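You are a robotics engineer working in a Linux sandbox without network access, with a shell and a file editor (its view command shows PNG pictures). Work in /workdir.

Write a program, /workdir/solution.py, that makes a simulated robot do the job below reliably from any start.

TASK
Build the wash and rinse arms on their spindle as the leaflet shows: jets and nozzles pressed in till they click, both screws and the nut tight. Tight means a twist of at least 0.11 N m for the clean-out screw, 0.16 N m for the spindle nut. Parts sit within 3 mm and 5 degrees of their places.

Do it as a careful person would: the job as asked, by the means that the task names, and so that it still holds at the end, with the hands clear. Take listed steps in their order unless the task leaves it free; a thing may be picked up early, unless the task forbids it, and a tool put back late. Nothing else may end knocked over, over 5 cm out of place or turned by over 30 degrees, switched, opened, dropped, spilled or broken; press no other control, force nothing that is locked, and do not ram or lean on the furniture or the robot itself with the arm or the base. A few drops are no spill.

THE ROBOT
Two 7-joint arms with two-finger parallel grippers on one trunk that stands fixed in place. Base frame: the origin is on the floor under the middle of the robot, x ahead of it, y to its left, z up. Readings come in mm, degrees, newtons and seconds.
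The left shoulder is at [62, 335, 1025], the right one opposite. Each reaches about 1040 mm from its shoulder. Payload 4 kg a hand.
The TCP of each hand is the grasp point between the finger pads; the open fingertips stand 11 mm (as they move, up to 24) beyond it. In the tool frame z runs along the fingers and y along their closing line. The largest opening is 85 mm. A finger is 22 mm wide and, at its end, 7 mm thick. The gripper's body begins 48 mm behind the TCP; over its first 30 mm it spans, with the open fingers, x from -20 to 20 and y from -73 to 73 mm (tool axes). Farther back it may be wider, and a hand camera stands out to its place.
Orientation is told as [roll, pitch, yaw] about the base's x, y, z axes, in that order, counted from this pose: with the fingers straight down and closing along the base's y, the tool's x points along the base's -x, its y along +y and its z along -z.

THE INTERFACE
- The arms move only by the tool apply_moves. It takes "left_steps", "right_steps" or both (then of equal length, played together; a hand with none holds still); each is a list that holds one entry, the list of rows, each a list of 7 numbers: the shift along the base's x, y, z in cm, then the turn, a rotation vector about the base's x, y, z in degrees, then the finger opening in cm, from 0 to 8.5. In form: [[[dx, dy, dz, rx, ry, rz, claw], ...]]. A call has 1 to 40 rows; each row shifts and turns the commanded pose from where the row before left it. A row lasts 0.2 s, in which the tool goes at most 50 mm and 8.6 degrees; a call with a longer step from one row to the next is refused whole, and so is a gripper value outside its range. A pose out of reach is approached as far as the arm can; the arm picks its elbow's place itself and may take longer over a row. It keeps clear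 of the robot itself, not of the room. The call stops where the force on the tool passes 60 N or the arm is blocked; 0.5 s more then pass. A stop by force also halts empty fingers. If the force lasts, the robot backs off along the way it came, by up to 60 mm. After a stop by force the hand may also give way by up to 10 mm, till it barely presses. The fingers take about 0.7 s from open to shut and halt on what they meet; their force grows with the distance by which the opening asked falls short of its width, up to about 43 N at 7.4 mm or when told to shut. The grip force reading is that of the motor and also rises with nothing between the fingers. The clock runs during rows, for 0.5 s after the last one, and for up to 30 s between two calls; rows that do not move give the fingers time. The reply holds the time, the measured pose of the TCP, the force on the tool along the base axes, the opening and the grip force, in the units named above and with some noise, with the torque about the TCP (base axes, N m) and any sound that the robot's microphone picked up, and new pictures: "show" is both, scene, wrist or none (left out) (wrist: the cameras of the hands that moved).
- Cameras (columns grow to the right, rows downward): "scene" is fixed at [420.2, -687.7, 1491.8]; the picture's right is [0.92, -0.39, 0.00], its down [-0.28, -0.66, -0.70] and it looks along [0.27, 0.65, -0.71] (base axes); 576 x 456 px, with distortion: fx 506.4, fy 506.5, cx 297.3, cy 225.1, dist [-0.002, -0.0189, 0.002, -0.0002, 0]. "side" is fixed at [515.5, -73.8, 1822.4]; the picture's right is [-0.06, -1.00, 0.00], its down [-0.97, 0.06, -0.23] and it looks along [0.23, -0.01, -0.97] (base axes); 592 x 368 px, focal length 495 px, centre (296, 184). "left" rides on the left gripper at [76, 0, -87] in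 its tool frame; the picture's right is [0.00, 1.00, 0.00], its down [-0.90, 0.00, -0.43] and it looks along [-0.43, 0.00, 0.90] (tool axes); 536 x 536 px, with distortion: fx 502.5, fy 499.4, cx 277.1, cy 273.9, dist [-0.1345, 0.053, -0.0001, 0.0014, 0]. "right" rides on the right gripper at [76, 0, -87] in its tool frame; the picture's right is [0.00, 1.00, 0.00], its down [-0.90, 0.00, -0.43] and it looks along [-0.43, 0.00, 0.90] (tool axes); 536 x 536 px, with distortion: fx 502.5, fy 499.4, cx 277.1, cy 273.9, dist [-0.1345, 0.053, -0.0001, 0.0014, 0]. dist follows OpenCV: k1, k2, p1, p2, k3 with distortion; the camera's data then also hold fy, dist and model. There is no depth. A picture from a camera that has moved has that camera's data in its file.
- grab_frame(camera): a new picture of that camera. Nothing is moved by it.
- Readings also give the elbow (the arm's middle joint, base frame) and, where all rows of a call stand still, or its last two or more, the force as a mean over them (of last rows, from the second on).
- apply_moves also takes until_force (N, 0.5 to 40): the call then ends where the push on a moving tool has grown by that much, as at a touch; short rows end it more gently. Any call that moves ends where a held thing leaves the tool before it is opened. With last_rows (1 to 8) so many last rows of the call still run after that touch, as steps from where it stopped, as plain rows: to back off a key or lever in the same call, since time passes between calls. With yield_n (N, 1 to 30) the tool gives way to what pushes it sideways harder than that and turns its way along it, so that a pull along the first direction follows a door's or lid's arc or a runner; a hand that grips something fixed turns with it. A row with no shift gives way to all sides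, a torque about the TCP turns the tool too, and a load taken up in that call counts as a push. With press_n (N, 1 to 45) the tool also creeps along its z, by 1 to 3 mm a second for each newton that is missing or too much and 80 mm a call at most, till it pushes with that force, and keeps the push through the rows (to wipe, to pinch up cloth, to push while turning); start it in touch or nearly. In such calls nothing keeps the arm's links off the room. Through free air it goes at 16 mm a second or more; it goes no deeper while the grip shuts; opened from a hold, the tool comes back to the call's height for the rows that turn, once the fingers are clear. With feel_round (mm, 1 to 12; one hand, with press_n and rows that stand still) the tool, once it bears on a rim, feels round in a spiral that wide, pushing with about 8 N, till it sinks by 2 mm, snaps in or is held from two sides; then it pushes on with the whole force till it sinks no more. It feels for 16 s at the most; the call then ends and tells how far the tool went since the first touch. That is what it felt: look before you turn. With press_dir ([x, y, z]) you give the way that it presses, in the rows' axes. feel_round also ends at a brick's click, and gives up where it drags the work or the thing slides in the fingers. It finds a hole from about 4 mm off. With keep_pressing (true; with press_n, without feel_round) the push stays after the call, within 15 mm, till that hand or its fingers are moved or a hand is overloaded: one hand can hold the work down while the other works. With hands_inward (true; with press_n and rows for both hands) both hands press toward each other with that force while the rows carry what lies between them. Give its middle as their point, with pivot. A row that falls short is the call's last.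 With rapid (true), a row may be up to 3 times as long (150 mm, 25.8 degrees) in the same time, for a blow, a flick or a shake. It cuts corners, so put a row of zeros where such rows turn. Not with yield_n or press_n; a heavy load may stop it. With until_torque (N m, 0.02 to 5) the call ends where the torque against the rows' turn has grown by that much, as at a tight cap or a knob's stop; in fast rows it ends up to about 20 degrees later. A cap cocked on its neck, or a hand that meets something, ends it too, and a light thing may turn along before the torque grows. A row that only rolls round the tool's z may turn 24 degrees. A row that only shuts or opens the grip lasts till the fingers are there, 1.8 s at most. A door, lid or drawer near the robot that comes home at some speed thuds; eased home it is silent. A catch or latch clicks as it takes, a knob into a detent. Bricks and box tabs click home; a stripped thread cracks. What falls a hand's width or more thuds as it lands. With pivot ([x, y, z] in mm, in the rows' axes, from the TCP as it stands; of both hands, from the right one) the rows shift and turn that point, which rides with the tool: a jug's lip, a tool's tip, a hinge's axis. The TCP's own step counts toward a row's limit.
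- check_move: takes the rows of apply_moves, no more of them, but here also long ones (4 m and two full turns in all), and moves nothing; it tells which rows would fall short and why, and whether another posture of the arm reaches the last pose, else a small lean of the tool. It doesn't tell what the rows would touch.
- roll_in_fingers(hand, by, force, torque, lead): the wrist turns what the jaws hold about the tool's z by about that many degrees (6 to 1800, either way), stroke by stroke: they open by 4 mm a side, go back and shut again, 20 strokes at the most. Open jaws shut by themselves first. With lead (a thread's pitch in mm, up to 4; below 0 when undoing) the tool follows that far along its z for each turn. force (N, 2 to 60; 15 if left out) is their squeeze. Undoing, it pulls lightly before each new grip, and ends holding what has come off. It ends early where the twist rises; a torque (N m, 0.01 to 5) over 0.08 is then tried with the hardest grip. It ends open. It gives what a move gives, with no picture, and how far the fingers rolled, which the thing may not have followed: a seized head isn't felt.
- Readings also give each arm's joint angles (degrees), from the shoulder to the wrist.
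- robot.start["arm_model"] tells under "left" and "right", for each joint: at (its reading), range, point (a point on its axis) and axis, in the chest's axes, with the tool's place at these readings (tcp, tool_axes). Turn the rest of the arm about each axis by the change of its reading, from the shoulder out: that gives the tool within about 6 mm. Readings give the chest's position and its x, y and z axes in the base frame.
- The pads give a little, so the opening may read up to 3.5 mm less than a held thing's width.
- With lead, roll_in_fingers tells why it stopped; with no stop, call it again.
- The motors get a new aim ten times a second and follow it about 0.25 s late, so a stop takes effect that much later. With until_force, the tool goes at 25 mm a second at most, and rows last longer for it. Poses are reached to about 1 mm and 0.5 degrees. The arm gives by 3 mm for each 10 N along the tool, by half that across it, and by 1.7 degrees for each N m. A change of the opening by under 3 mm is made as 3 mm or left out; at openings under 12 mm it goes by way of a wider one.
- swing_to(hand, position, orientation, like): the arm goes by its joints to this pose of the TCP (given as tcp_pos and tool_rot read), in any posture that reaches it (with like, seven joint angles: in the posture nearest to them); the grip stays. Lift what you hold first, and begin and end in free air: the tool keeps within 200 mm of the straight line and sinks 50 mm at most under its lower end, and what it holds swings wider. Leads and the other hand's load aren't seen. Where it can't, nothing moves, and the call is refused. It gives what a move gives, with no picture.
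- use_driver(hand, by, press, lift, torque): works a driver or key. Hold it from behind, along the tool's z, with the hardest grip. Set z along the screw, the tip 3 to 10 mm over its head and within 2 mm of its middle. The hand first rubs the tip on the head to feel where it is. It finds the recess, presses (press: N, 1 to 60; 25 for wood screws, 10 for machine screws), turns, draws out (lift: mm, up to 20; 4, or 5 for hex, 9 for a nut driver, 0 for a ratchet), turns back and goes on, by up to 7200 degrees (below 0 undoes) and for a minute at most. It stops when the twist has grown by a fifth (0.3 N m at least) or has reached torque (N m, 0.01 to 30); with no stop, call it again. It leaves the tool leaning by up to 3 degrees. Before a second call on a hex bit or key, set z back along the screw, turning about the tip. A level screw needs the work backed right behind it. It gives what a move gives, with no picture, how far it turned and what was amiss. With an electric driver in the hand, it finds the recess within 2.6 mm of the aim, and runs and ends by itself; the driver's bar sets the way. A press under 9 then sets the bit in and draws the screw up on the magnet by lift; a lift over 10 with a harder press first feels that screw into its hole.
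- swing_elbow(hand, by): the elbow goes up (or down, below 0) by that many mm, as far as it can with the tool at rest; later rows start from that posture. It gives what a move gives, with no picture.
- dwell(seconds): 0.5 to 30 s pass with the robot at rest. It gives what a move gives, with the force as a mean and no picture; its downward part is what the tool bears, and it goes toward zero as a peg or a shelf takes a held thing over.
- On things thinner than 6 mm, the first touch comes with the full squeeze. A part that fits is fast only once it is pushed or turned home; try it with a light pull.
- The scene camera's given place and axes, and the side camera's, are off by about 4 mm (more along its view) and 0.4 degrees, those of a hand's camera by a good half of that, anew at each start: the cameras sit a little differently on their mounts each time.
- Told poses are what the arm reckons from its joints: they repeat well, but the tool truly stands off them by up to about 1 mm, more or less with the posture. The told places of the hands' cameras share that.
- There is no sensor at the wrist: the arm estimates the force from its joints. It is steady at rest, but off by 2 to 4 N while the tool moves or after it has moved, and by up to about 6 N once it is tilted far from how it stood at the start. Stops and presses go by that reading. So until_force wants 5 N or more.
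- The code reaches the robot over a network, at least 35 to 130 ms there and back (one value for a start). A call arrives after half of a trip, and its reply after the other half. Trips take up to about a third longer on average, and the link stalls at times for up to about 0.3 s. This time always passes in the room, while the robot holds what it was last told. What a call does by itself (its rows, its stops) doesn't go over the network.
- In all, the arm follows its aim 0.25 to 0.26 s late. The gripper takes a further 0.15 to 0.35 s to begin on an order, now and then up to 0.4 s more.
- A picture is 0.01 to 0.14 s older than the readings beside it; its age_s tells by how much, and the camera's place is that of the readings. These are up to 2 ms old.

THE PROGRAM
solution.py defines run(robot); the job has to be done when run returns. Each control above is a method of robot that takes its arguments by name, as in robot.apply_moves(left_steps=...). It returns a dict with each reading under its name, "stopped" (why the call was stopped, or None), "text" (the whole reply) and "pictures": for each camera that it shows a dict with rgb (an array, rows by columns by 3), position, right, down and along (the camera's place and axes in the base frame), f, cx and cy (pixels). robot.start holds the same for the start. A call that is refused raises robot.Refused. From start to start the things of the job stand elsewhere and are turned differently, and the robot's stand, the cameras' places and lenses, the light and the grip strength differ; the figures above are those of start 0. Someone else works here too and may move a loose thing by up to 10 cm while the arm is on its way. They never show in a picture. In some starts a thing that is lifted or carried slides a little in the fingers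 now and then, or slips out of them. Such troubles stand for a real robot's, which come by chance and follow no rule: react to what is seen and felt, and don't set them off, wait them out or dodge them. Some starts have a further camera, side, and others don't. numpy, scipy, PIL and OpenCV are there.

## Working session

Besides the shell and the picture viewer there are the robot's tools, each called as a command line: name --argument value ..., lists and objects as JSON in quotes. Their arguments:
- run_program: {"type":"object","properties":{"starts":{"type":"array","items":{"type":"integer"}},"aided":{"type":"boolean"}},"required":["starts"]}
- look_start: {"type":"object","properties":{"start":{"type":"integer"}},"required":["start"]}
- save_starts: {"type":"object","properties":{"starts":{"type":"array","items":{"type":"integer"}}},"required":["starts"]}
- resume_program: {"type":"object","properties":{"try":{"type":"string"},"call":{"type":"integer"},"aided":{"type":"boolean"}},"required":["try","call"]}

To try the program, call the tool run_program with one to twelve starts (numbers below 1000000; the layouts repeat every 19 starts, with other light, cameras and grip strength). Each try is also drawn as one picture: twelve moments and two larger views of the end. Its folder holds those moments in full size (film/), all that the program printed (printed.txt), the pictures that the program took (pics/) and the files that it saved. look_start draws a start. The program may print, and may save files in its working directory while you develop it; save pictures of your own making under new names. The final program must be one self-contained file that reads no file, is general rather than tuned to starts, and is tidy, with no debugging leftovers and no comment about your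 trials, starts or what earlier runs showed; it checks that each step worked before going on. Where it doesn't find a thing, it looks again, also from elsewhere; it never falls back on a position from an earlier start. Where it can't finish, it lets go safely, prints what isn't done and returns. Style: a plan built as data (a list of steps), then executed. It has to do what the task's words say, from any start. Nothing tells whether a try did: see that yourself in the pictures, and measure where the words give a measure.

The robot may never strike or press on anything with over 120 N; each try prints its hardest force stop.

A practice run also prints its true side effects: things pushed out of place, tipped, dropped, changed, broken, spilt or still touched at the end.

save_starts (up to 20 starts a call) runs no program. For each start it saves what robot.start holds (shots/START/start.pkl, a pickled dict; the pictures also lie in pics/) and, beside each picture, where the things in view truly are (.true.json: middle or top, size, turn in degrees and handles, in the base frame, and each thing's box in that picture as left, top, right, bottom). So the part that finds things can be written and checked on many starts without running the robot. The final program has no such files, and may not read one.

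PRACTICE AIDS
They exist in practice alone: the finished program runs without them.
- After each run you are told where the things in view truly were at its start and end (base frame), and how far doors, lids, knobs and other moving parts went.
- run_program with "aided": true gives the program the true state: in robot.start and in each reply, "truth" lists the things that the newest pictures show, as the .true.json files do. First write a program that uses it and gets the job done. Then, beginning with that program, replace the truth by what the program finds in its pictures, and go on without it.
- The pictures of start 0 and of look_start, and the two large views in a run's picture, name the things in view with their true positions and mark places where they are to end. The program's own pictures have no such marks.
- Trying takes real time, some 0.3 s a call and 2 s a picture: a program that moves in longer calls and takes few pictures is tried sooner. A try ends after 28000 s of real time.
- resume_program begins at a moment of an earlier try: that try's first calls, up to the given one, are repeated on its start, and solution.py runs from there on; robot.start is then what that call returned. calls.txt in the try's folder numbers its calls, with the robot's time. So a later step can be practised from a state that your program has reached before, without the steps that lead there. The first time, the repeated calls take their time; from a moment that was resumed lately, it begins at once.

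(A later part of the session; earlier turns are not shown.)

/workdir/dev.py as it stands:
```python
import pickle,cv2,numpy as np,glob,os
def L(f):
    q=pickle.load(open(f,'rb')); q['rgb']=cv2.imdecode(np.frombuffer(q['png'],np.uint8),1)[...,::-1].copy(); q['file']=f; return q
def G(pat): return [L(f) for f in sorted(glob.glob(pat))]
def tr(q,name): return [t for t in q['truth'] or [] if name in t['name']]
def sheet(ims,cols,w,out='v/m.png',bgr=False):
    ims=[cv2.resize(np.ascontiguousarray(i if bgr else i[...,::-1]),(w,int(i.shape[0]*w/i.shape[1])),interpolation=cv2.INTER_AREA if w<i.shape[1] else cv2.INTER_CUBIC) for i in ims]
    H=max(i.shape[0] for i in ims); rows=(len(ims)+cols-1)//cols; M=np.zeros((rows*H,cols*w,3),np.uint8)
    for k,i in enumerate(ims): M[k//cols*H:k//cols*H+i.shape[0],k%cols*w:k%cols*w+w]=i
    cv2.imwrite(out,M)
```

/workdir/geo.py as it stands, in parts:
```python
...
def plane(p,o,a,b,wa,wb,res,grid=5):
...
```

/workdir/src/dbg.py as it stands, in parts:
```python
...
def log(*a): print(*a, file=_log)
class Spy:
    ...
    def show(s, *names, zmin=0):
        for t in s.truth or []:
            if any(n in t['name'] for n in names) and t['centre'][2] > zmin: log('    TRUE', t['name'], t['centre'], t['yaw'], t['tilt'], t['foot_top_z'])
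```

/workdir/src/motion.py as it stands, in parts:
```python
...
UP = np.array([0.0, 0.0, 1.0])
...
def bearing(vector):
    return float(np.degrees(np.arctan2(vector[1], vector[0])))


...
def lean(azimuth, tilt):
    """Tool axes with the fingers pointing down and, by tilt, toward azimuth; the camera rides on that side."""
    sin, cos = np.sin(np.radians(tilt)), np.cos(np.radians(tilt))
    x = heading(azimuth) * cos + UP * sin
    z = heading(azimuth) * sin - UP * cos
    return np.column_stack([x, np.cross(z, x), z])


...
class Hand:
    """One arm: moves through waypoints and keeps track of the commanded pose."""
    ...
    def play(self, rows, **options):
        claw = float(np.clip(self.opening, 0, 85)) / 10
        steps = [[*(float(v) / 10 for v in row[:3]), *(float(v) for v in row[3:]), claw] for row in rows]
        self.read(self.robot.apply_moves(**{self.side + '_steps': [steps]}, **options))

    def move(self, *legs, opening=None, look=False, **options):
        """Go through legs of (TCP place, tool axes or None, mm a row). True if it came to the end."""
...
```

View /workdir/v/m.png

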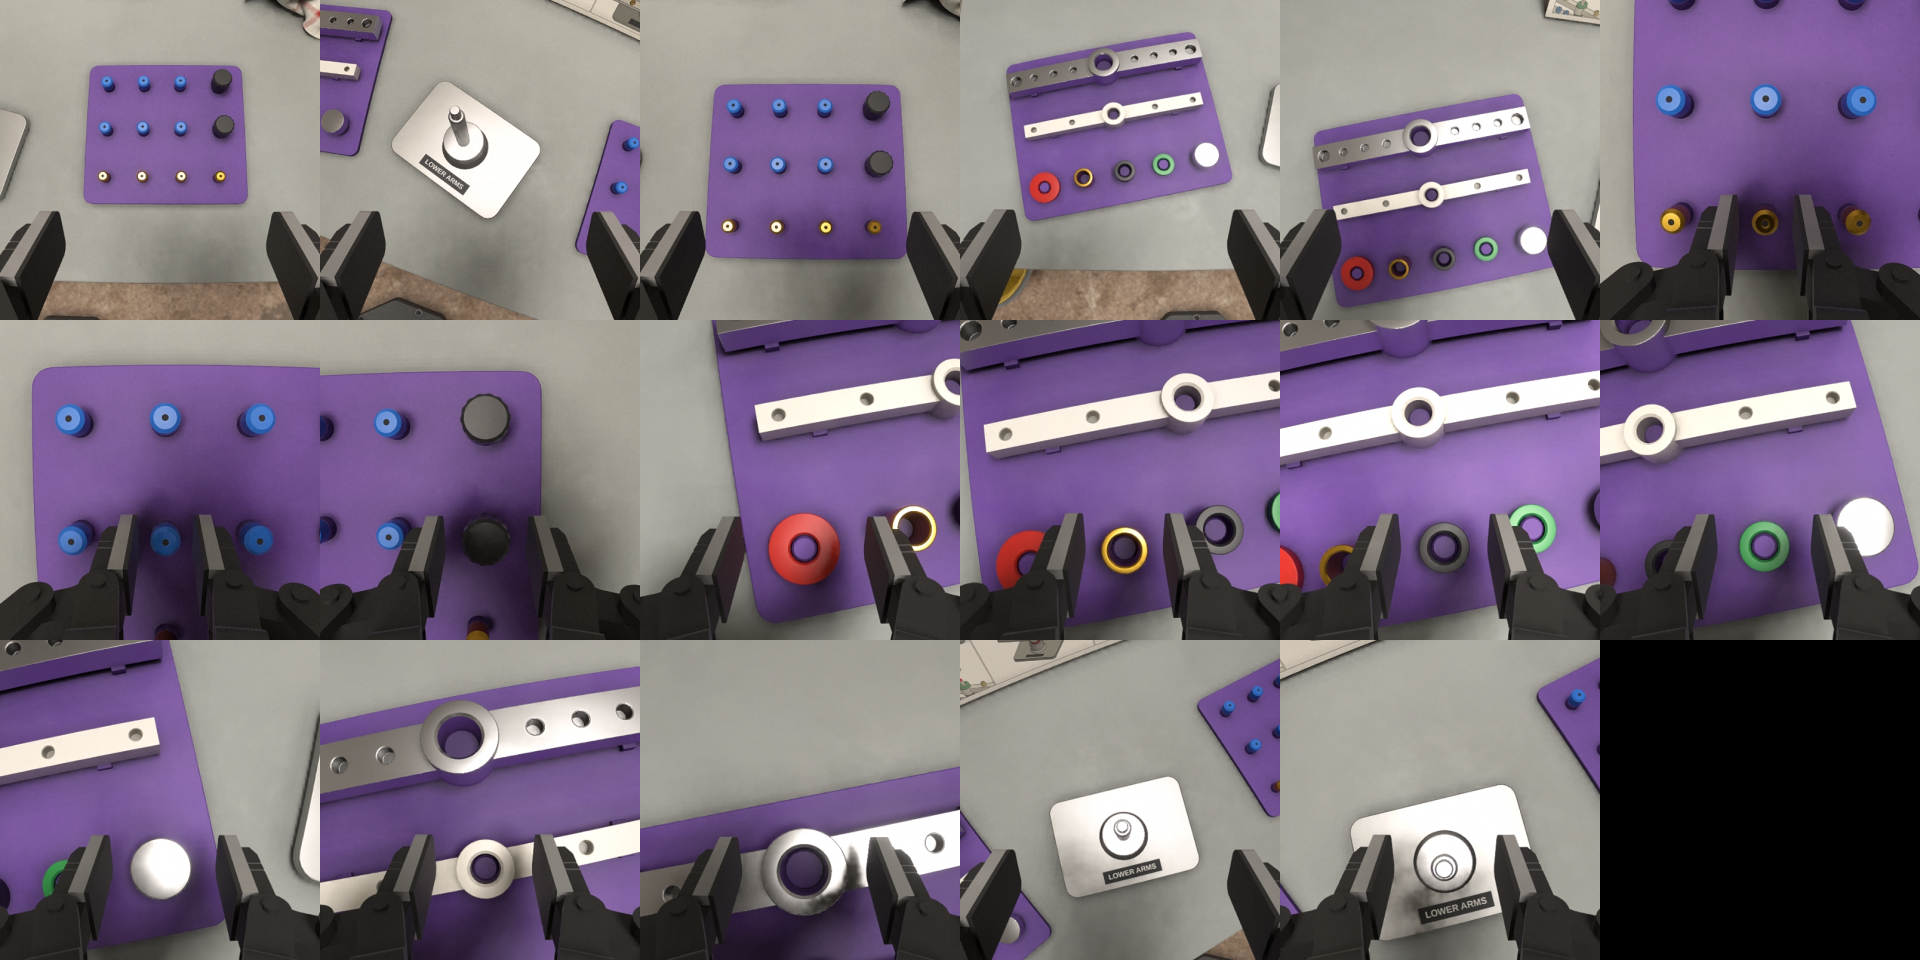

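View /workdir/v/m2.png

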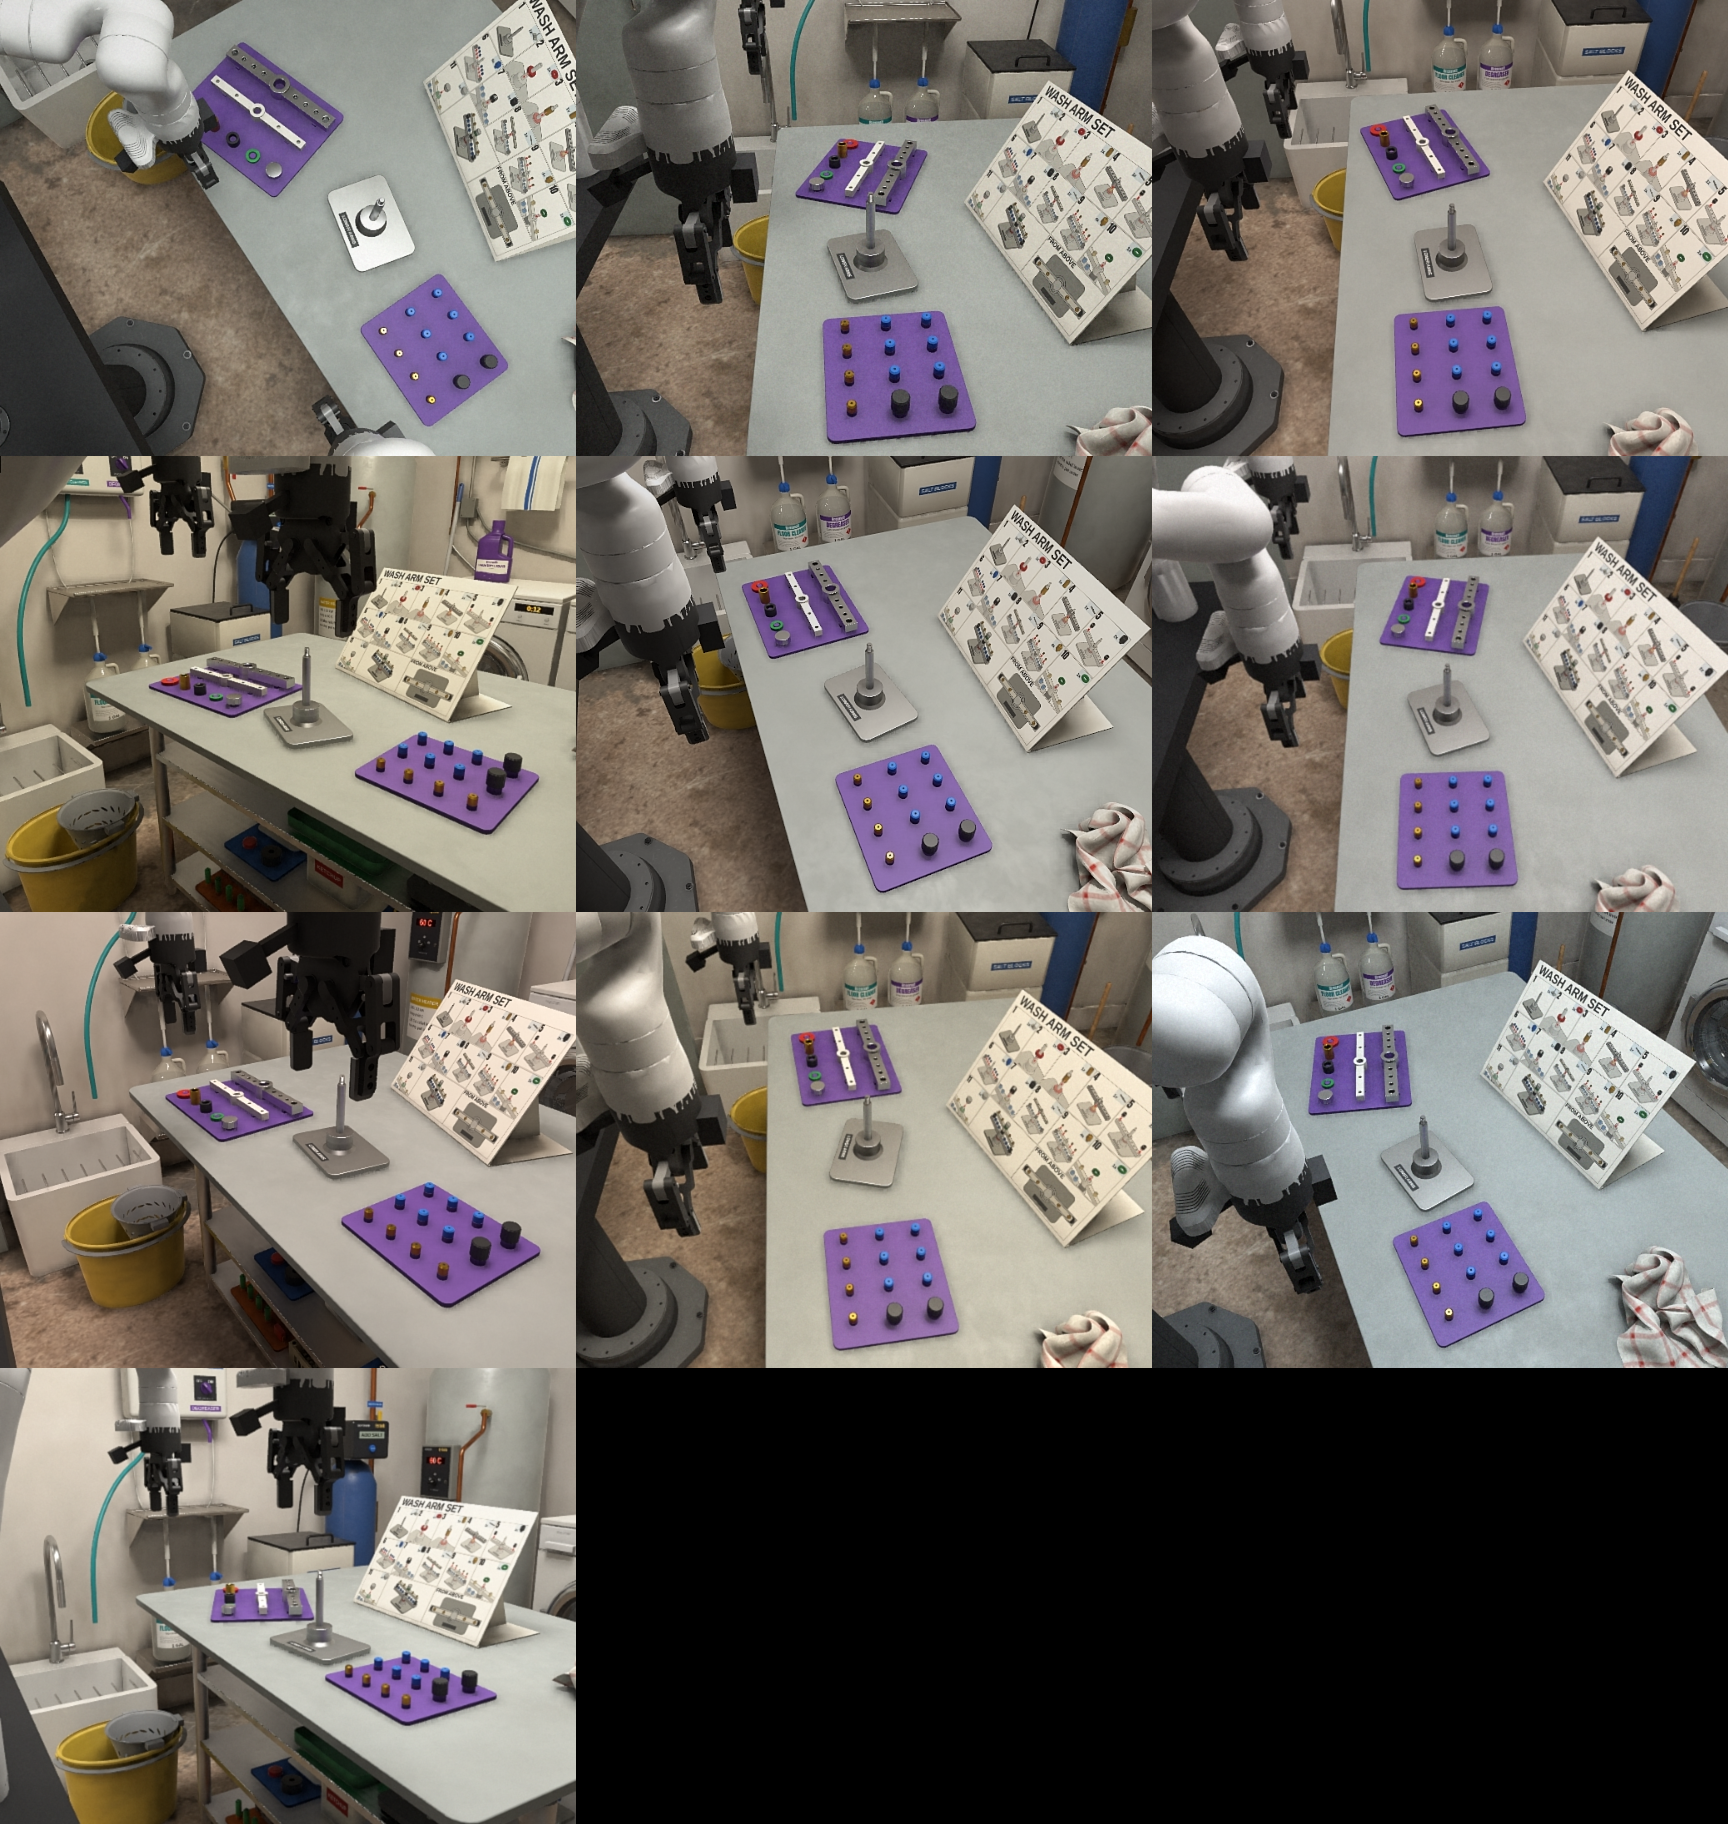

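```bash
cd /workdir; tail -5 runs/010_start0/calls.txt; tail -12 runs/010_start0/printed.txt | cut -c1-260; cat > src/t12.py <<'E'

def run(robot):
    robot=Spy(robot)
    L,R=Hand(robot,'left'),Hand(robot,'right')
    S=np.array([719.0,-72.9,0]); off=np.array([-15.38,0.2,30.86])
    def bottom(): return L.pos+L.rot@off
    def side(tag): robot.tag=tag; robot.grab_frame(camera='right'); log('   bottom',bottom().round(1))
    side('a')
    L.play([np.zeros(6)]*3,press_n=6,press_dir=[0,0,-1],feel_round=3); L.aim,L.aim_rot=L.pos,L.rot
    side('b')
    for k in range(16):
        az=bearing(L.rot[:,2]); c=bottom()
        n=10; rows=[np.array([0,0,0,0,0,-8.0])]*n
        L.play(rows,press_n=5,press_dir=[0,0,-1],pivot=[float(v) for v in c-L.pos],until_torque=0.35); L.aim,L.aim_rot=L.pos,L.rot
        side(f'c{k}')
        if L.stopped: break
        c=bottom()
        L.move(opening=46)
        c=bottom()
        legs=[(c-lean(a,35)@off,lean(a,35),45) for a in np.linspace(bearing(L.rot[:,2]),10,11)[1:]]
        L.move(*legs); L.move(opening=0)
    robot.show('arm','washer')
E
cd src; cat motion.py dbg.py t12.py > ../solution.py
```

```text
354 568.9 s grab_frame
355 571.5 s apply_moves
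356 571.6 s grab_frame
357 573.8 s apply_moves
358 573.9 s grab_frame
343 l go[628.2 131.3 842.4] -> [628.7, 132.0, 842.5] [0.3, 34.9, -179.9] F [-0.3, -0.4, -1.9] T [0.0, -0.35, 0.19] w 44.8 0.0 t 556.6  
345 l go[628.2 131.3 807.4] -> [627.7, 131.5, 807.1] [-0.2, 35.0, 179.9] F [-0.4, 0.6, -2.7] T [0.03, -0.33, 0.03] w 44.8 0.1 t 557.9  
346 l go[628.2 131.3 782.4]{'until_force': 8} -> [628.3, 131.4, 782.0] [-0.2, 35.0, 179.9] F [-2.0, 1.1, 0.7] T [-0.08, -0.14, 0.09] w 44.8 0.1 t 559.7  
347 l grip 0 -> [628.2, 131.4, 782.1] [-0.2, 35.0, 179.9] F [-2.4, 0.7, 0.6] T [-0.01, -0.2, 0.13] w 33.9 42.8 t 561.3  
349 l go[628.2 131.3 812.4] -> [628.5, 130.7, 812.9] [-0.2, 35.0, 179.9] F [-1.2, 0.2, -3.1] T [0.28, -0.22, -0.03] w 33.9 42.9 t 562.8  
350 l weigh -> [628.4, 131.0, 812.6] [-0.2, 35.0, 179.9] F [-1.3, 0.2, -3.1] T [0.29, -0.24, -0.01] w 33.9 42.6 t 564.0  
351 l go[608.2 111.3 949.1] -> [607.8, 111.6, 949.6] [0.1, 35.0, 180.0] F [-1.1, 1.5, -4.6] T [-0.1, -0.48, -0.08] w 33.9 42.7 t 565.6  
352 l go[713.9 -72.7 949.1] -> [714.6, -73.4, 948.2] [0.0, 35.0, -179.9] F [-1.1, 1.8, -3.5] T [-0.23, -0.4, -0.07] w 33.9 42.6 t 567.4  
353 l go[713.9 -72.7 942.1] -> [714.0, -72.4, 942.8] [0.0, 35.0, -179.9] F [-0.7, 0.0, -2.2] T [0.03, -0.27, 0.13] w 33.9 43.0 t 568.8  
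355 r go[ 669.  -202.9  900. ] -> [668.9, -202.7, 899.9] [0.8, 64.8, -109.0] F [3.7, -1.1, -1.1] T [0.01, 0.08, 0.28] w 84.7 0.2 t 571.5  
357 l go[713.9 -72.7 914.1]{'until_force': 6} -> [713.5, -73.4, 934.0] [0.1, 35.0, -179.9] F [-1.5, -0.7, -1.1] T [0.07, -0.2, 0.18] w 33.9 43.5 t 573.8 stopped in row 7 (left hand): the force on the tool changed by as much as was asked; the commanded pose now
bottom [718.60008378 -73.64377005 899.90073723] off [-15.38114445   0.19881411  30.85791419]
```

resume_program --try "010_start0" --call 358 --aided true

```text
start 0: the program ran to its end; ended at 725 s after 83 calls; force stops 0; side effects: wash arms wash is still touched; picture: runs/015_start0/film.png
truly, at the start (base frame, mm): spindle stand middle [719.0, -73.0, 820.0], turned -85.0 degrees; thrust washer middle [633.0, 357.0, 752.0], turned -90.0 degrees; bearing bush middle [634.0, 299.0, 765.0], turned -90.0 degrees; wash arm middle [788.0, 246.0, 764.0], turned -90.0 degrees; arm spacer middle [634.0, 245.0, 759.0], turned -90.0 degrees; rinse arm middle [714.0, 245.0, 760.0], turned -90.0 degrees; top washer middle [634.0, 191.0, 752.0], turned -90.0 degrees; clean-out screw middle [790.0, -420.0, 765.0], turned -90.0 degrees; clean-out screw middle [725.0, -420.0, 765.0], turned -90.0 degrees; wash jet middle [790.0, -265.0, 759.0], turned -90.0 degrees; wash jet middle [790.0, -315.0, 759.0], turned -90.0 degrees; wash jet middle [790.0, -365.0, 759.0], turned -90.0 degrees; wash jet middle [725.0, -265.0, 759.0], turned -90.0 degrees; wash jet middle [725.0, -315.0, 759.0], turned -90.0 degrees; wash jet middle [725.0, -365.0, 759.0], turned -90.0 degrees; rinse nozzle middle [660.0, -265.0, 758.0], turned -90.0 degrees
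truly, at the end (base frame, mm): spindle stand middle [719.0, -73.0, 820.0], turned -85.0 degrees; thrust washer middle [718.0, -73.0, 790.0], turned -159.0 degrees; wash arm middle [718.0, -73.0, 811.0], turned 81.0 degrees; rinse arm middle [719.0, -73.0, 863.0], turned 179.0 degrees; top washer middle [719.0, -73.0, 879.0], turned -156.0 degrees; clean-out screw middle [790.0, -420.0, 765.0], turned -90.0 degrees; clean-out screw middle [738.0, 51.0, 826.0], turned 152.0 degrees; wash jet middle [790.0, -265.0, 759.0], turned -90.0 degrees; wash jet middle [790.0, -315.0, 759.0], turned -90.0 degrees; wash jet middle [790.0, -365.0, 759.0], turned -90.0 degrees; wash jet middle [734.0, 25.0, 823.0], turned 159.0 degrees; rinse nozzle middle [599.0, -97.0, 747.0], turned -125.0 degrees; rinse nozzle middle [695.0, -10.0, 759.0], turned -5.0 degrees; rinse nozzle middle [660.0, -365.0, 758.0], turned -90.0 degrees; rinse nozzle middle [660.0, -415.0, 758.0], turned -90.0 degrees; spindle nut middle [719.0, -73.0, 902.0], turned 69.0 degrees
```

```bash
cd /workdir; cut -c1-230 runs/015_start0/log.txt | grep -v "^ [0-9]* l 1 " | head -80
```

```text
   bottom [718.8 -73.2 899.7]
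 2 l 3 {'press_n': 6, 'press_dir': [0, 0, -1], 'feel_round': 3} [712.7, -74.7, 927.6] [0.0, 35.0, 180.0] F[-1.0, 1.8, 1.7] Tz-0.01 w33.9 t576.4/9 the left tool went since the first touch: [-0.6, -0.8, -5.3] STOP  or is held from t
   bottom [717.8 -74.9 893.5]
 4 l 10 {'press_n': 5, 'press_dir': [0, 0, -1], 'pivot': [5.1, -0.2, -34.1], 'until_torque': 0.35} [717.0, -69.1, 925.8] [0.0, 35.6, 99.7] F[-3.8, -0.6, 2.7] Tz0.17 w33.9 t579.2/18  
   bottom [717.7 -74.5 891.8]
 7 l 20  [712.4, -76.2, 920.1] [-0.1, 34.7, -169.8] F[-1.5, 0.0, -1.8] Tz0.04 w46.5 t585.7/26  
 9 l 10 {'press_n': 5, 'press_dir': [0, 0, -1], 'pivot': [4.9, 0.7, -34.1], 'until_torque': 0.35} [715.9, -69.3, 918.5] [-0.1, 34.7, 110.3] F[-7.2, 4.6, 6.7] Tz0.04 w33.9 t590.3/39  
   bottom [717.5 -74.  884.4]
 12 l 10  [711.9, -75.9, 912.9] [0.0, 34.7, -170.1] F[-1.1, -0.2, -0.7] Tz0.11 w45.8 t594.6/44  
 14 l 10 {'press_n': 5, 'press_dir': [0, 0, -1], 'pivot': [4.9, 0.7, -34.1], 'until_torque': 0.35} [715.5, -69.3, 910.7] [-0.2, 35.1, 110.0] F[-4.4, 1.2, 4.8] Tz0.34 w33.2 t598.8/56  
   bottom [717.2 -74.2 876.6]
 17 l 10  [712.2, -75.8, 904.4] [0.6, 34.9, -169.8] F[-2.1, -0.7, -1.7] Tz0.27 w46.5 t603.5/62  
 19 l 10 {'press_n': 5, 'press_dir': [0, 0, -1], 'pivot': [5.1, 0.4, -34.1], 'until_torque': 0.35} [715.8, -69.4, 903.3] [0.4, 35.2, 109.9] F[-6.9, 1.5, 3.8] Tz0.23 w33.2 t607.3/72  
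   bottom [717.2 -74.4 869.2]
 22 l 10  [712.4, -76.2, 897.0] [-0.1, 34.8, -170.2] F[-1.5, 0.9, -1.3] Tz-0.04 w45.8 t612.4/78  
 24 l 10 {'press_n': 5, 'press_dir': [0, 0, -1], 'pivot': [4.9, 0.7, -34.1], 'until_torque': 0.35} [716.0, -69.7, 896.0] [-0.2, 35.0, 110.1] F[-3.1, 3.0, 2.7] Tz-0.07 w32.9 t617.2/102  
   bottom [717.7 -74.5 861.9]
 27 l 10  [711.8, -76.4, 889.5] [0.0, 34.7, -170.2] F[-1.0, 1.2, -2.7] Tz-0.11 w45.5 t622.7/118  
 29 l 10 {'press_n': 5, 'press_dir': [0, 0, -1], 'pivot': [4.9, 0.6, -34.1], 'until_torque': 0.35} [715.4, -68.8, 889.6] [-0.2, 34.6, 110.1] F[-4.6, 4.3, 4.5] Tz-0.06 w32.9 t627.6/150  
   bottom [717.  -73.4 855.5]
 32 l 10  [711.7, -76.9, 886.2] [0.4, 35.2, -169.9] F[-0.9, 1.6, 1.0] Tz0.07 w46.9 t632.7/167  
 34 l 10 {'press_n': 5, 'press_dir': [0, 0, -1], 'pivot': [5.3, 0.6, -34.1], 'until_torque': 0.35} [716.2, -68.7, 885.8] [0.0, 35.2, 109.7] F[-7.8, 4.3, 1.1] Tz0.22 w31.8 t636.8/196  
   bottom [717.8 -73.7 851.7]
 37 l 10  [712.6, -76.0, 880.2] [0.2, 34.8, -169.8] F[-0.8, 0.7, -0.1] Tz0.15 w45.8 t641.1/209  
 39 l 10 {'press_n': 5, 'press_dir': [0, 0, -1], 'pivot': [5.1, 0.6, -34.1], 'until_torque': 0.35} [716.0, -69.8, 879.8] [-0.2, 34.8, 110.2] F[-6.9, 4.6, 3.3] Tz0.22 w31.5 t645.7/230  
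   bottom [717.6 -74.5 845.7]
 42 l 11  [712.5, -77.1, 874.1] [0.5, 35.0, -169.9] F[-1.9, 0.5, -2.8] Tz0.22 w45.5 t650.2/244  
 44 l 10 {'press_n': 5, 'press_dir': [0, 0, -1], 'pivot': [5.1, 0.5, -34.1], 'until_torque': 0.35} [716.2, -69.7, 873.3] [0.2, 35.2, 109.7] F[-6.0, 3.3, 4.5] Tz0.24 w31.5 t654.3/266  
   bottom [717.7 -74.7 839.2]
 47 l 10  [712.1, -77.1, 867.3] [0.5, 34.8, -169.6] F[-2.0, 0.6, -0.4] Tz0.11 w46.5 t658.6/281  
 49 l 10 {'press_n': 5, 'press_dir': [0, 0, -1], 'pivot': [5.0, 0.5, -34.1], 'until_torque': 0.35} [715.8, -69.2, 866.2] [-0.1, 34.8, 110.2] F[-7.0, 7.0, 3.8] Tz0.03 w30.8 t663.2/302  
   bottom [717.4 -73.9 832.1]
 52 l 10  [712.5, -78.4, 861.0] [0.6, 34.9, -169.9] F[-0.6, -0.2, -0.2] Tz0.06 w45.8 t667.8/316  
 54 l 10 {'press_n': 5, 'press_dir': [0, 0, -1], 'pivot': [5.0, 0.5, -34.1], 'until_torque': 0.35} [716.2, -69.9, 859.8] [0.0, 35.0, 109.9] F[-6.5, 4.9, 4.6] Tz0.2 w30.8 t672.1/337  
   bottom [717.7 -74.8 825.7]
 57 l 10  [712.2, -78.0, 855.3] [0.7, 34.9, -169.6] F[-0.3, 1.8, -0.7] Tz-0.04 w45.5 t676.5/351  
 59 l 10 {'press_n': 5, 'press_dir': [0, 0, -1], 'pivot': [5.1, 0.4, -34.1], 'until_torque': 0.35} [716.0, -69.4, 854.4] [0.3, 35.1, 110.4] F[-6.2, 5.8, 4.5] Tz0.14 w31.1 t680.9/373  
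   bottom [717.5 -74.4 820.3]
 62 l 10  [712.7, -77.4, 848.9] [0.0, 35.0, -170.4] F[-0.3, 0.5, -1.9] Tz0.07 w45.8 t686.0/389  
 64 l 10 {'press_n': 5, 'press_dir': [0, 0, -1], 'pivot': [4.9, 0.8, -34.1], 'until_torque': 0.35} [716.4, -69.9, 848.7] [-0.3, 34.9, 109.6] F[-5.0, 3.7, 2.3] Tz0.11 w43.0 t690.6/408  
   bottom [718.1 -74.7 814.6]
 67 l 11  [713.7, -77.3, 845.6] [0.5, 35.2, -169.8] F[1.0, 1.6, -0.3] Tz0.04 w46.9 t695.2/423  
 69 l 10 {'press_n': 5, 'press_dir': [0, 0, -1], 'pivot': [5.2, 0.5, -34.1], 'until_torque': 0.35} [717.1, -71.4, 844.9] [-0.1, 35.2, 110.1] F[-2.8, 2.4, 5.1] Tz0.15 w43.8 t699.6/452  
   bottom [718.8 -76.4 810.8]
 72 l 10  [714.9, -76.7, 845.5] [0.3, 35.3, -170.2] F[1.8, 1.5, 2.8] Tz0.16 w45.8 t704.7/475  
 74 l 10 {'press_n': 5, 'press_dir': [0, 0, -1], 'pivot': [5.3, 0.7, -34.1], 'until_torque': 0.35} [716.9, -72.0, 845.0] [0.0, 35.1, 110.3] F[-4.7, 1.3, 5.0] Tz0.39 w43.8 t709.3/507  
   bottom [718.5 -76.9 810.9]
 77 l 10  [716.3, -76.4, 845.7] [0.2, 35.3, -170.4] F[0.6, 1.2, 6.6] Tz0.02 w45.8 t713.7/532  
 79 l 10 {'press_n': 5, 'press_dir': [0, 0, -1], 'pivot': [5.3, 0.8, -34.1], 'until_torque': 0.35} [717.3, -72.7, 844.8] [-0.1, 35.0, 109.8] F[-1.8, 0.8, 0.7] Tz0.08 w43.8 t718.9/567  
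   bottom [718.9 -77.6 810.7]
 82 l 10  [715.2, -77.0, 845.4] [0.4, 35.4, -170.2] F[-1.2, 3.4, 6.2] Tz-0.19 w46.5 t723.5/593  
    TRUE thrust washer [718.0, -73.0, 790.0] -159.0 0 [786.0, 795.0]
    TRUE wash arm [718.0, -73.0, 811.0] 81.0 0 [795.0, 828.0]
    TRUE arm spacer [719.0, -73.0, 840.0] 157.0 0 [829.0, 851.0]
    TRUE rinse arm [719.0, -73.0, 863.0] 179.0 0 [851.0, 875.0]
    TRUE top washer [719.0, -73.0, 879.0] -156.0 0 [875.0, 883.0]
```

```bash
cd /workdir; cat > src/t12.py <<'E'

def run(robot):
    robot=Spy(robot)
    L,R=Hand(robot,'left'),Hand(robot,'right')
    off=np.array([-15.38,0.2,30.86])
    def bottom(): return L.pos+L.rot@off
    def side(tag): robot.tag=tag; robot.grab_frame(camera='right'); log('   bottom',bottom().round(1))
    L.play([np.zeros(6)]*3,press_n=6,press_dir=[0,0,-1],feel_round=3); L.aim,L.aim_rot=L.pos,L.rot
    log(L.reply['text'])
    side('b')
    L.move((L.pos+UP*3,None,2)); L.move((L.pos+UP*2,None,2)); log('   bottom',bottom().round(1))
    L.move((L.pos-UP*14,None,2),until_force=7); side('b2')
    c=bottom(); a0=0
    for k in range(24):
        legs=[(c-UP*(0.5*(i+1)/11+(1.0 if k==0 else 0))-lean(a,35)@off,lean(a,35),45) for i,a in enumerate(np.linspace(a0,-76,12)[1:])]
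        L.move(*legs,until_torque=0.35)
        if k%4==0 or L.stopped: side(f'c{k}')
        if L.stopped: log(L.reply['text']); break
        c=c-UP*0.5
        L.move(opening=42); a0=14
        L.move(*[(c-lean(a,35)@off,lean(a,35),45) for a in np.linspace(-76,a0,12)[1:]]); L.move(opening=0)
    L.move(opening=46); L.move((L.pos+UP*50,None,20),look=True)
    robot.show('arm','washer','nut')
E
cd src; cat motion.py dbg.py t12.py > ../solution.py
```

```text
(no output)
```

resume_program --try "010_start0" --call 358 --aided true

```text
start 0: the program ran to its end; ended at 619 s after 27 calls; force stops 0; side effects: none; picture: runs/016_start0/film.png
truly, at the start (base frame, mm): spindle stand middle [719.0, -73.0, 820.0], turned -85.0 degrees; thrust washer middle [633.0, 357.0, 752.0], turned -90.0 degrees; bearing bush middle [634.0, 299.0, 765.0], turned -90.0 degrees; wash arm middle [788.0, 246.0, 764.0], turned -90.0 degrees; arm spacer middle [634.0, 245.0, 759.0], turned -90.0 degrees; rinse arm middle [714.0, 245.0, 760.0], turned -90.0 degrees; top washer middle [634.0, 191.0, 752.0], turned -90.0 degrees; clean-out screw middle [790.0, -420.0, 765.0], turned -90.0 degrees; clean-out screw middle [725.0, -420.0, 765.0], turned -90.0 degrees; wash jet middle [790.0, -265.0, 759.0], turned -90.0 degrees; wash jet middle [790.0, -315.0, 759.0], turned -90.0 degrees; wash jet middle [790.0, -365.0, 759.0], turned -90.0 degrees; wash jet middle [725.0, -265.0, 759.0], turned -90.0 degrees; wash jet middle [725.0, -315.0, 759.0], turned -90.0 degrees; wash jet middle [725.0, -365.0, 759.0], turned -90.0 degrees; rinse nozzle middle [660.0, -265.0, 758.0], turned -90.0 degrees
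truly, at the end (base frame, mm): spindle stand middle [719.0, -73.0, 820.0], turned -85.0 degrees; thrust washer middle [719.0, -73.0, 790.0], turned -122.0 degrees; bearing bush middle [719.0, -73.0, 812.0], turned -140.0 degrees; wash arm middle [720.0, -74.0, 811.0], turned -172.0 degrees; arm spacer middle [719.0, -73.0, 840.0], turned -123.0 degrees; rinse arm middle [719.0, -73.0, 863.0], turned -146.0 degrees; top washer middle [719.0, -73.0, 879.0], turned -120.0 degrees; clean-out screw middle [790.0, -420.0, 765.0], turned -90.0 degrees; clean-out screw middle [595.0, -92.0, 827.0], turned -100.0 degrees; wash jet middle [790.0, -265.0, 759.0], turned -90.0 degrees; wash jet middle [790.0, -315.0, 759.0], turned -90.0 degrees; wash jet middle [790.0, -365.0, 759.0], turned -90.0 degrees; wash jet middle [621.0, -88.0, 824.0], turned -94.0 degrees; wash jet middle [648.0, -84.0, 824.0], turned -94.0 degrees; wash jet middle [676.0, -80.0, 824.0], turned -92.0 degrees; rinse nozzle middle [599.0, -97.0, 747.0], turned -125.0 degrees
```

```bash
cd /workdir; cut -c1-200 runs/016_start0/log.txt | grep -v "^ [0-9]* l 1 " | grep -v "^left_\|^right_\|^chest" | head -80
```

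```text
 1 l 3 {'press_n': 6, 'press_dir': [0, 0, -1], 'feel_round': 3} [712.7, -74.7, 927.2] [0.2, 34.9, 180.0] F[-0.9, -1.7, 1.5] Tz0.25 w33.9 t576.6/9 the left tool went since the first touch: [-0.6, -0.6,
clock: 576.6
left joints allow a turn about the tool's z of: [240.0, -160.0]
the left tool went since the first touch: [-0.6, -0.6, -5.6]
stopped in row 3 (left hand): it sank and bears again, or is held from two sides; the commanded pose is now the measured one
   bottom [717.7 -75.  893.1]
 3 l 2  [712.7, -74.7, 927.2] [0.2, 34.9, 180.0] F[-0.8, -1.4, -3.8] Tz0.26 w33.9 t577.7/12  
   bottom [717.8 -75.5 898.1]
 5 l 7 {'until_force': 7} [712.7, -74.6, 927.2] [0.3, 35.0, -180.0] F[-1.4, 0.0, -1.8] Tz0.14 w33.9 t580.5/18  TOUCH
   bottom [717.8 -75.  893.1]
 7 l 11 {'until_torque': 0.35} [716.7, -69.6, 925.9] [0.2, 34.9, 103.9] F[-1.8, -2.5, -3.8] Tz0.27 w33.9 t583.4/28  
   bottom [717.6 -74.6 891.8]
 10 l 11  [712.8, -76.1, 927.0] [0.1, 35.0, -165.8] F[-0.5, 0.4, -1.1] Tz0.16 w42.3 t587.6/33  
 12 l 11 {'until_torque': 0.35} [716.6, -69.0, 925.2] [-0.1, 35.1, 103.8] F[-2.1, 0.0, -4.9] Tz0.19 w33.9 t591.8/44  
 14 l 11  [712.5, -76.3, 926.6] [0.2, 35.0, -165.9] F[-1.4, -0.3, -0.2] Tz0.06 w42.3 t595.8/48  
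 16 l 11 {'until_torque': 0.35} [716.6, -69.4, 925.0] [0.0, 34.7, 104.2] F[-3.6, 1.1, -4.8] Tz0.03 w33.9 t600.0/60  
 18 l 11  [713.3, -75.8, 926.4] [0.1, 35.0, -165.5] F[-1.1, 1.4, -2.6] Tz0.1 w42.3 t604.2/64  
 20 l 11 {'until_torque': 0.35} [716.7, -68.9, 925.1] [0.0, 34.6, 103.9] F[-4.1, 3.3, -1.1] Tz0.11 w33.9 t608.2/75  
 22 l 11  [712.1, -76.7, 925.6] [0.1, 35.0, -165.9] F[0.6, 1.4, -1.4] Tz-0.03 w42.3 t612.7/78  
 24 l 11 {'until_torque': 0.35} [713.2, -71.2, 924.5] [-0.1, 35.0, 140.2] F[-1.7, 2.0, -2.2] Tz0.11 w33.9 t616.3/87  STOP e grew by the amount asked; the commanded pose is 
   bottom [717.  -74.6 890.4]
clock: 616.3
left joints allow a turn about the tool's z of: [200.0, -220.0]
stopped in row 8 (left hand): the torque grew by the amount asked; the commanded pose is now the measured one
 27 l 4  [713.2, -71.5, 975.0] [-0.1, 35.1, 140.2] F[-1.2, 1.2, -2.1] Tz-0.03 w46.5 t618.8/91  
    TRUE thrust washer [719.0, -73.0, 790.0] -122.0 0 [786.0, 795.0]
    TRUE wash arm [720.0, -74.0, 811.0] -172.0 0 [795.0, 828.0]
    TRUE arm spacer [719.0, -73.0, 840.0] -123.0 0 [829.0, 851.0]
    TRUE rinse arm [719.0, -73.0, 863.0] -146.0 0 [851.0, 875.0]
    TRUE top washer [719.0, -73.0, 879.0] -120.0 0 [875.0, 883.0]
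```

```bash
cd /workdir; ls runs/016_start0/*.pkl; cat > x.py <<'E'
from dev import *
import geo
qs=G('runs/016_start0/p0*_r_*.pkl')
ims=[]
for q in qs:
    n=np.array(q['along'])*[1,1,0]; n/=np.linalg.norm(n); a=np.array([n[1],-n[0],0])
    ims.append(geo.plane(q,[719,-73,890],a,[0,0,-1],35,35,0.15))
sheet(ims,4,467,bgr=True)
E
python x.py
```

```text
runs/016_start0/p002_r_b.pkl
runs/016_start0/p006_r_b2.pkl
runs/016_start0/p008_r_c0.pkl
runs/016_start0/p025_r_c4.pkl
runs/016_start0/p027_l_c4.pkl
```

View /workdir/v/m.png

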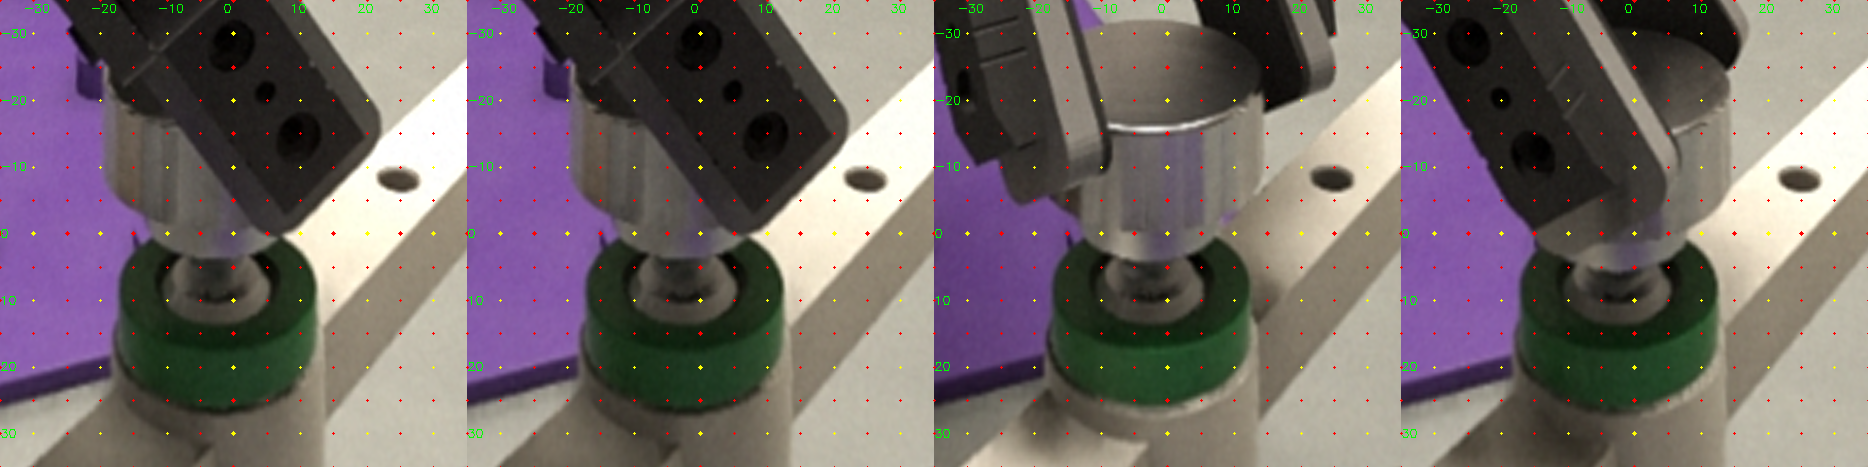

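```bash
cd /workdir; tail -5 runs/016_start0/calls.txt; cat > src/t12.py <<'E'

def run(robot):
    robot=Spy(robot)
    L,R=Hand(robot,'left'),Hand(robot,'right')
    off=np.array([-15.38,0.2,30.86])
    def bottom(): return L.pos+L.rot@off
    def side(tag): robot.tag=tag; robot.grab_frame(camera='right'); log('   bottom',bottom().round(1)); robot.show('stand','rinse arm')
    c=bottom(); c[:2]=[717.5,-74.6]; a0=bearing(L.rot[:,2]); stops=0
    for k in range(24):
        legs=[(c-UP*(0.5*(i+1)/11)-lean(a,35)@off,lean(a,35),45) for i,a in enumerate(np.linspace(a0,-76,12)[1:])]
        L.move(*legs,until_torque=0.6+0.3*stops)
        if k%4==0 or L.stopped: side(f'c{k}')
        if L.stopped:
            stops+=1; robot.dwell(seconds=1); log('  Tz',robot.last['left_torque'])
            if stops==3: break
        else: c=c-UP*0.5
        a1=bearing(L.rot[:,2])
        L.move(opening=42); a0=14
        L.move(*[(c-lean(a,35)@off,lean(a,35),45) for a in np.linspace(a1,a0,12)[1:]]); L.move(opening=0)
    L.move(opening=46); L.move((L.pos+UP*50,None,20),look=True); side('end')
    robot.show('arm','washer','nut')
E
cd src; cat motion.py dbg.py t12.py > ../solution.py
```

```text
381 613.9 s apply_moves
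382 616.3 s apply_moves
383 616.4 s grab_frame
384 617.4 s apply_moves
385 618.8 s apply_moves
```

resume_program --try "016_start0" --call 383 --aided true

```text
start 0: the program ran to its end; ended at 845 s after 106 calls; force stops 0; side effects: none; picture: runs/017_start0/film.png
truly, at the start (base frame, mm): spindle stand middle [719.0, -73.0, 820.0], turned -85.0 degrees; thrust washer middle [633.0, 357.0, 752.0], turned -90.0 degrees; bearing bush middle [634.0, 299.0, 765.0], turned -90.0 degrees; wash arm middle [788.0, 246.0, 764.0], turned -90.0 degrees; arm spacer middle [634.0, 245.0, 759.0], turned -90.0 degrees; rinse arm middle [714.0, 245.0, 760.0], turned -90.0 degrees; top washer middle [634.0, 191.0, 752.0], turned -90.0 degrees; clean-out screw middle [790.0, -420.0, 765.0], turned -90.0 degrees; clean-out screw middle [725.0, -420.0, 765.0], turned -90.0 degrees; wash jet middle [790.0, -265.0, 759.0], turned -90.0 degrees; wash jet middle [790.0, -315.0, 759.0], turned -90.0 degrees; wash jet middle [790.0, -365.0, 759.0], turned -90.0 degrees; wash jet middle [725.0, -265.0, 759.0], turned -90.0 degrees; wash jet middle [725.0, -315.0, 759.0], turned -90.0 degrees; wash jet middle [725.0, -365.0, 759.0], turned -90.0 degrees; rinse nozzle middle [660.0, -265.0, 758.0], turned -90.0 degrees
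truly, at the end (base frame, mm): spindle stand middle [719.0, -73.0, 820.0], turned -85.0 degrees; thrust washer middle [719.0, -73.0, 790.0], turned -122.0 degrees; bearing bush middle [719.0, -73.0, 812.0], turned -140.0 degrees; wash arm middle [720.0, -74.0, 811.0], turned -172.0 degrees; arm spacer middle [719.0, -73.0, 840.0], turned -123.0 degrees; rinse arm middle [719.0, -73.0, 863.0], turned -146.0 degrees; top washer middle [719.0, -73.0, 879.0], turned -120.0 degrees; clean-out screw middle [790.0, -420.0, 765.0], turned -90.0 degrees; clean-out screw middle [595.0, -92.0, 827.0], turned -100.0 degrees; wash jet middle [790.0, -265.0, 759.0], turned -90.0 degrees; wash jet middle [790.0, -315.0, 759.0], turned -90.0 degrees; wash jet middle [790.0, -365.0, 759.0], turned -90.0 degrees; wash jet middle [621.0, -88.0, 824.0], turned -94.0 degrees; wash jet middle [648.0, -84.0, 824.0], turned -94.0 degrees; wash jet middle [676.0, -80.0, 824.0], turned -92.0 degrees; rinse nozzle middle [599.0, -97.0, 747.0], turned -125.0 degrees
```

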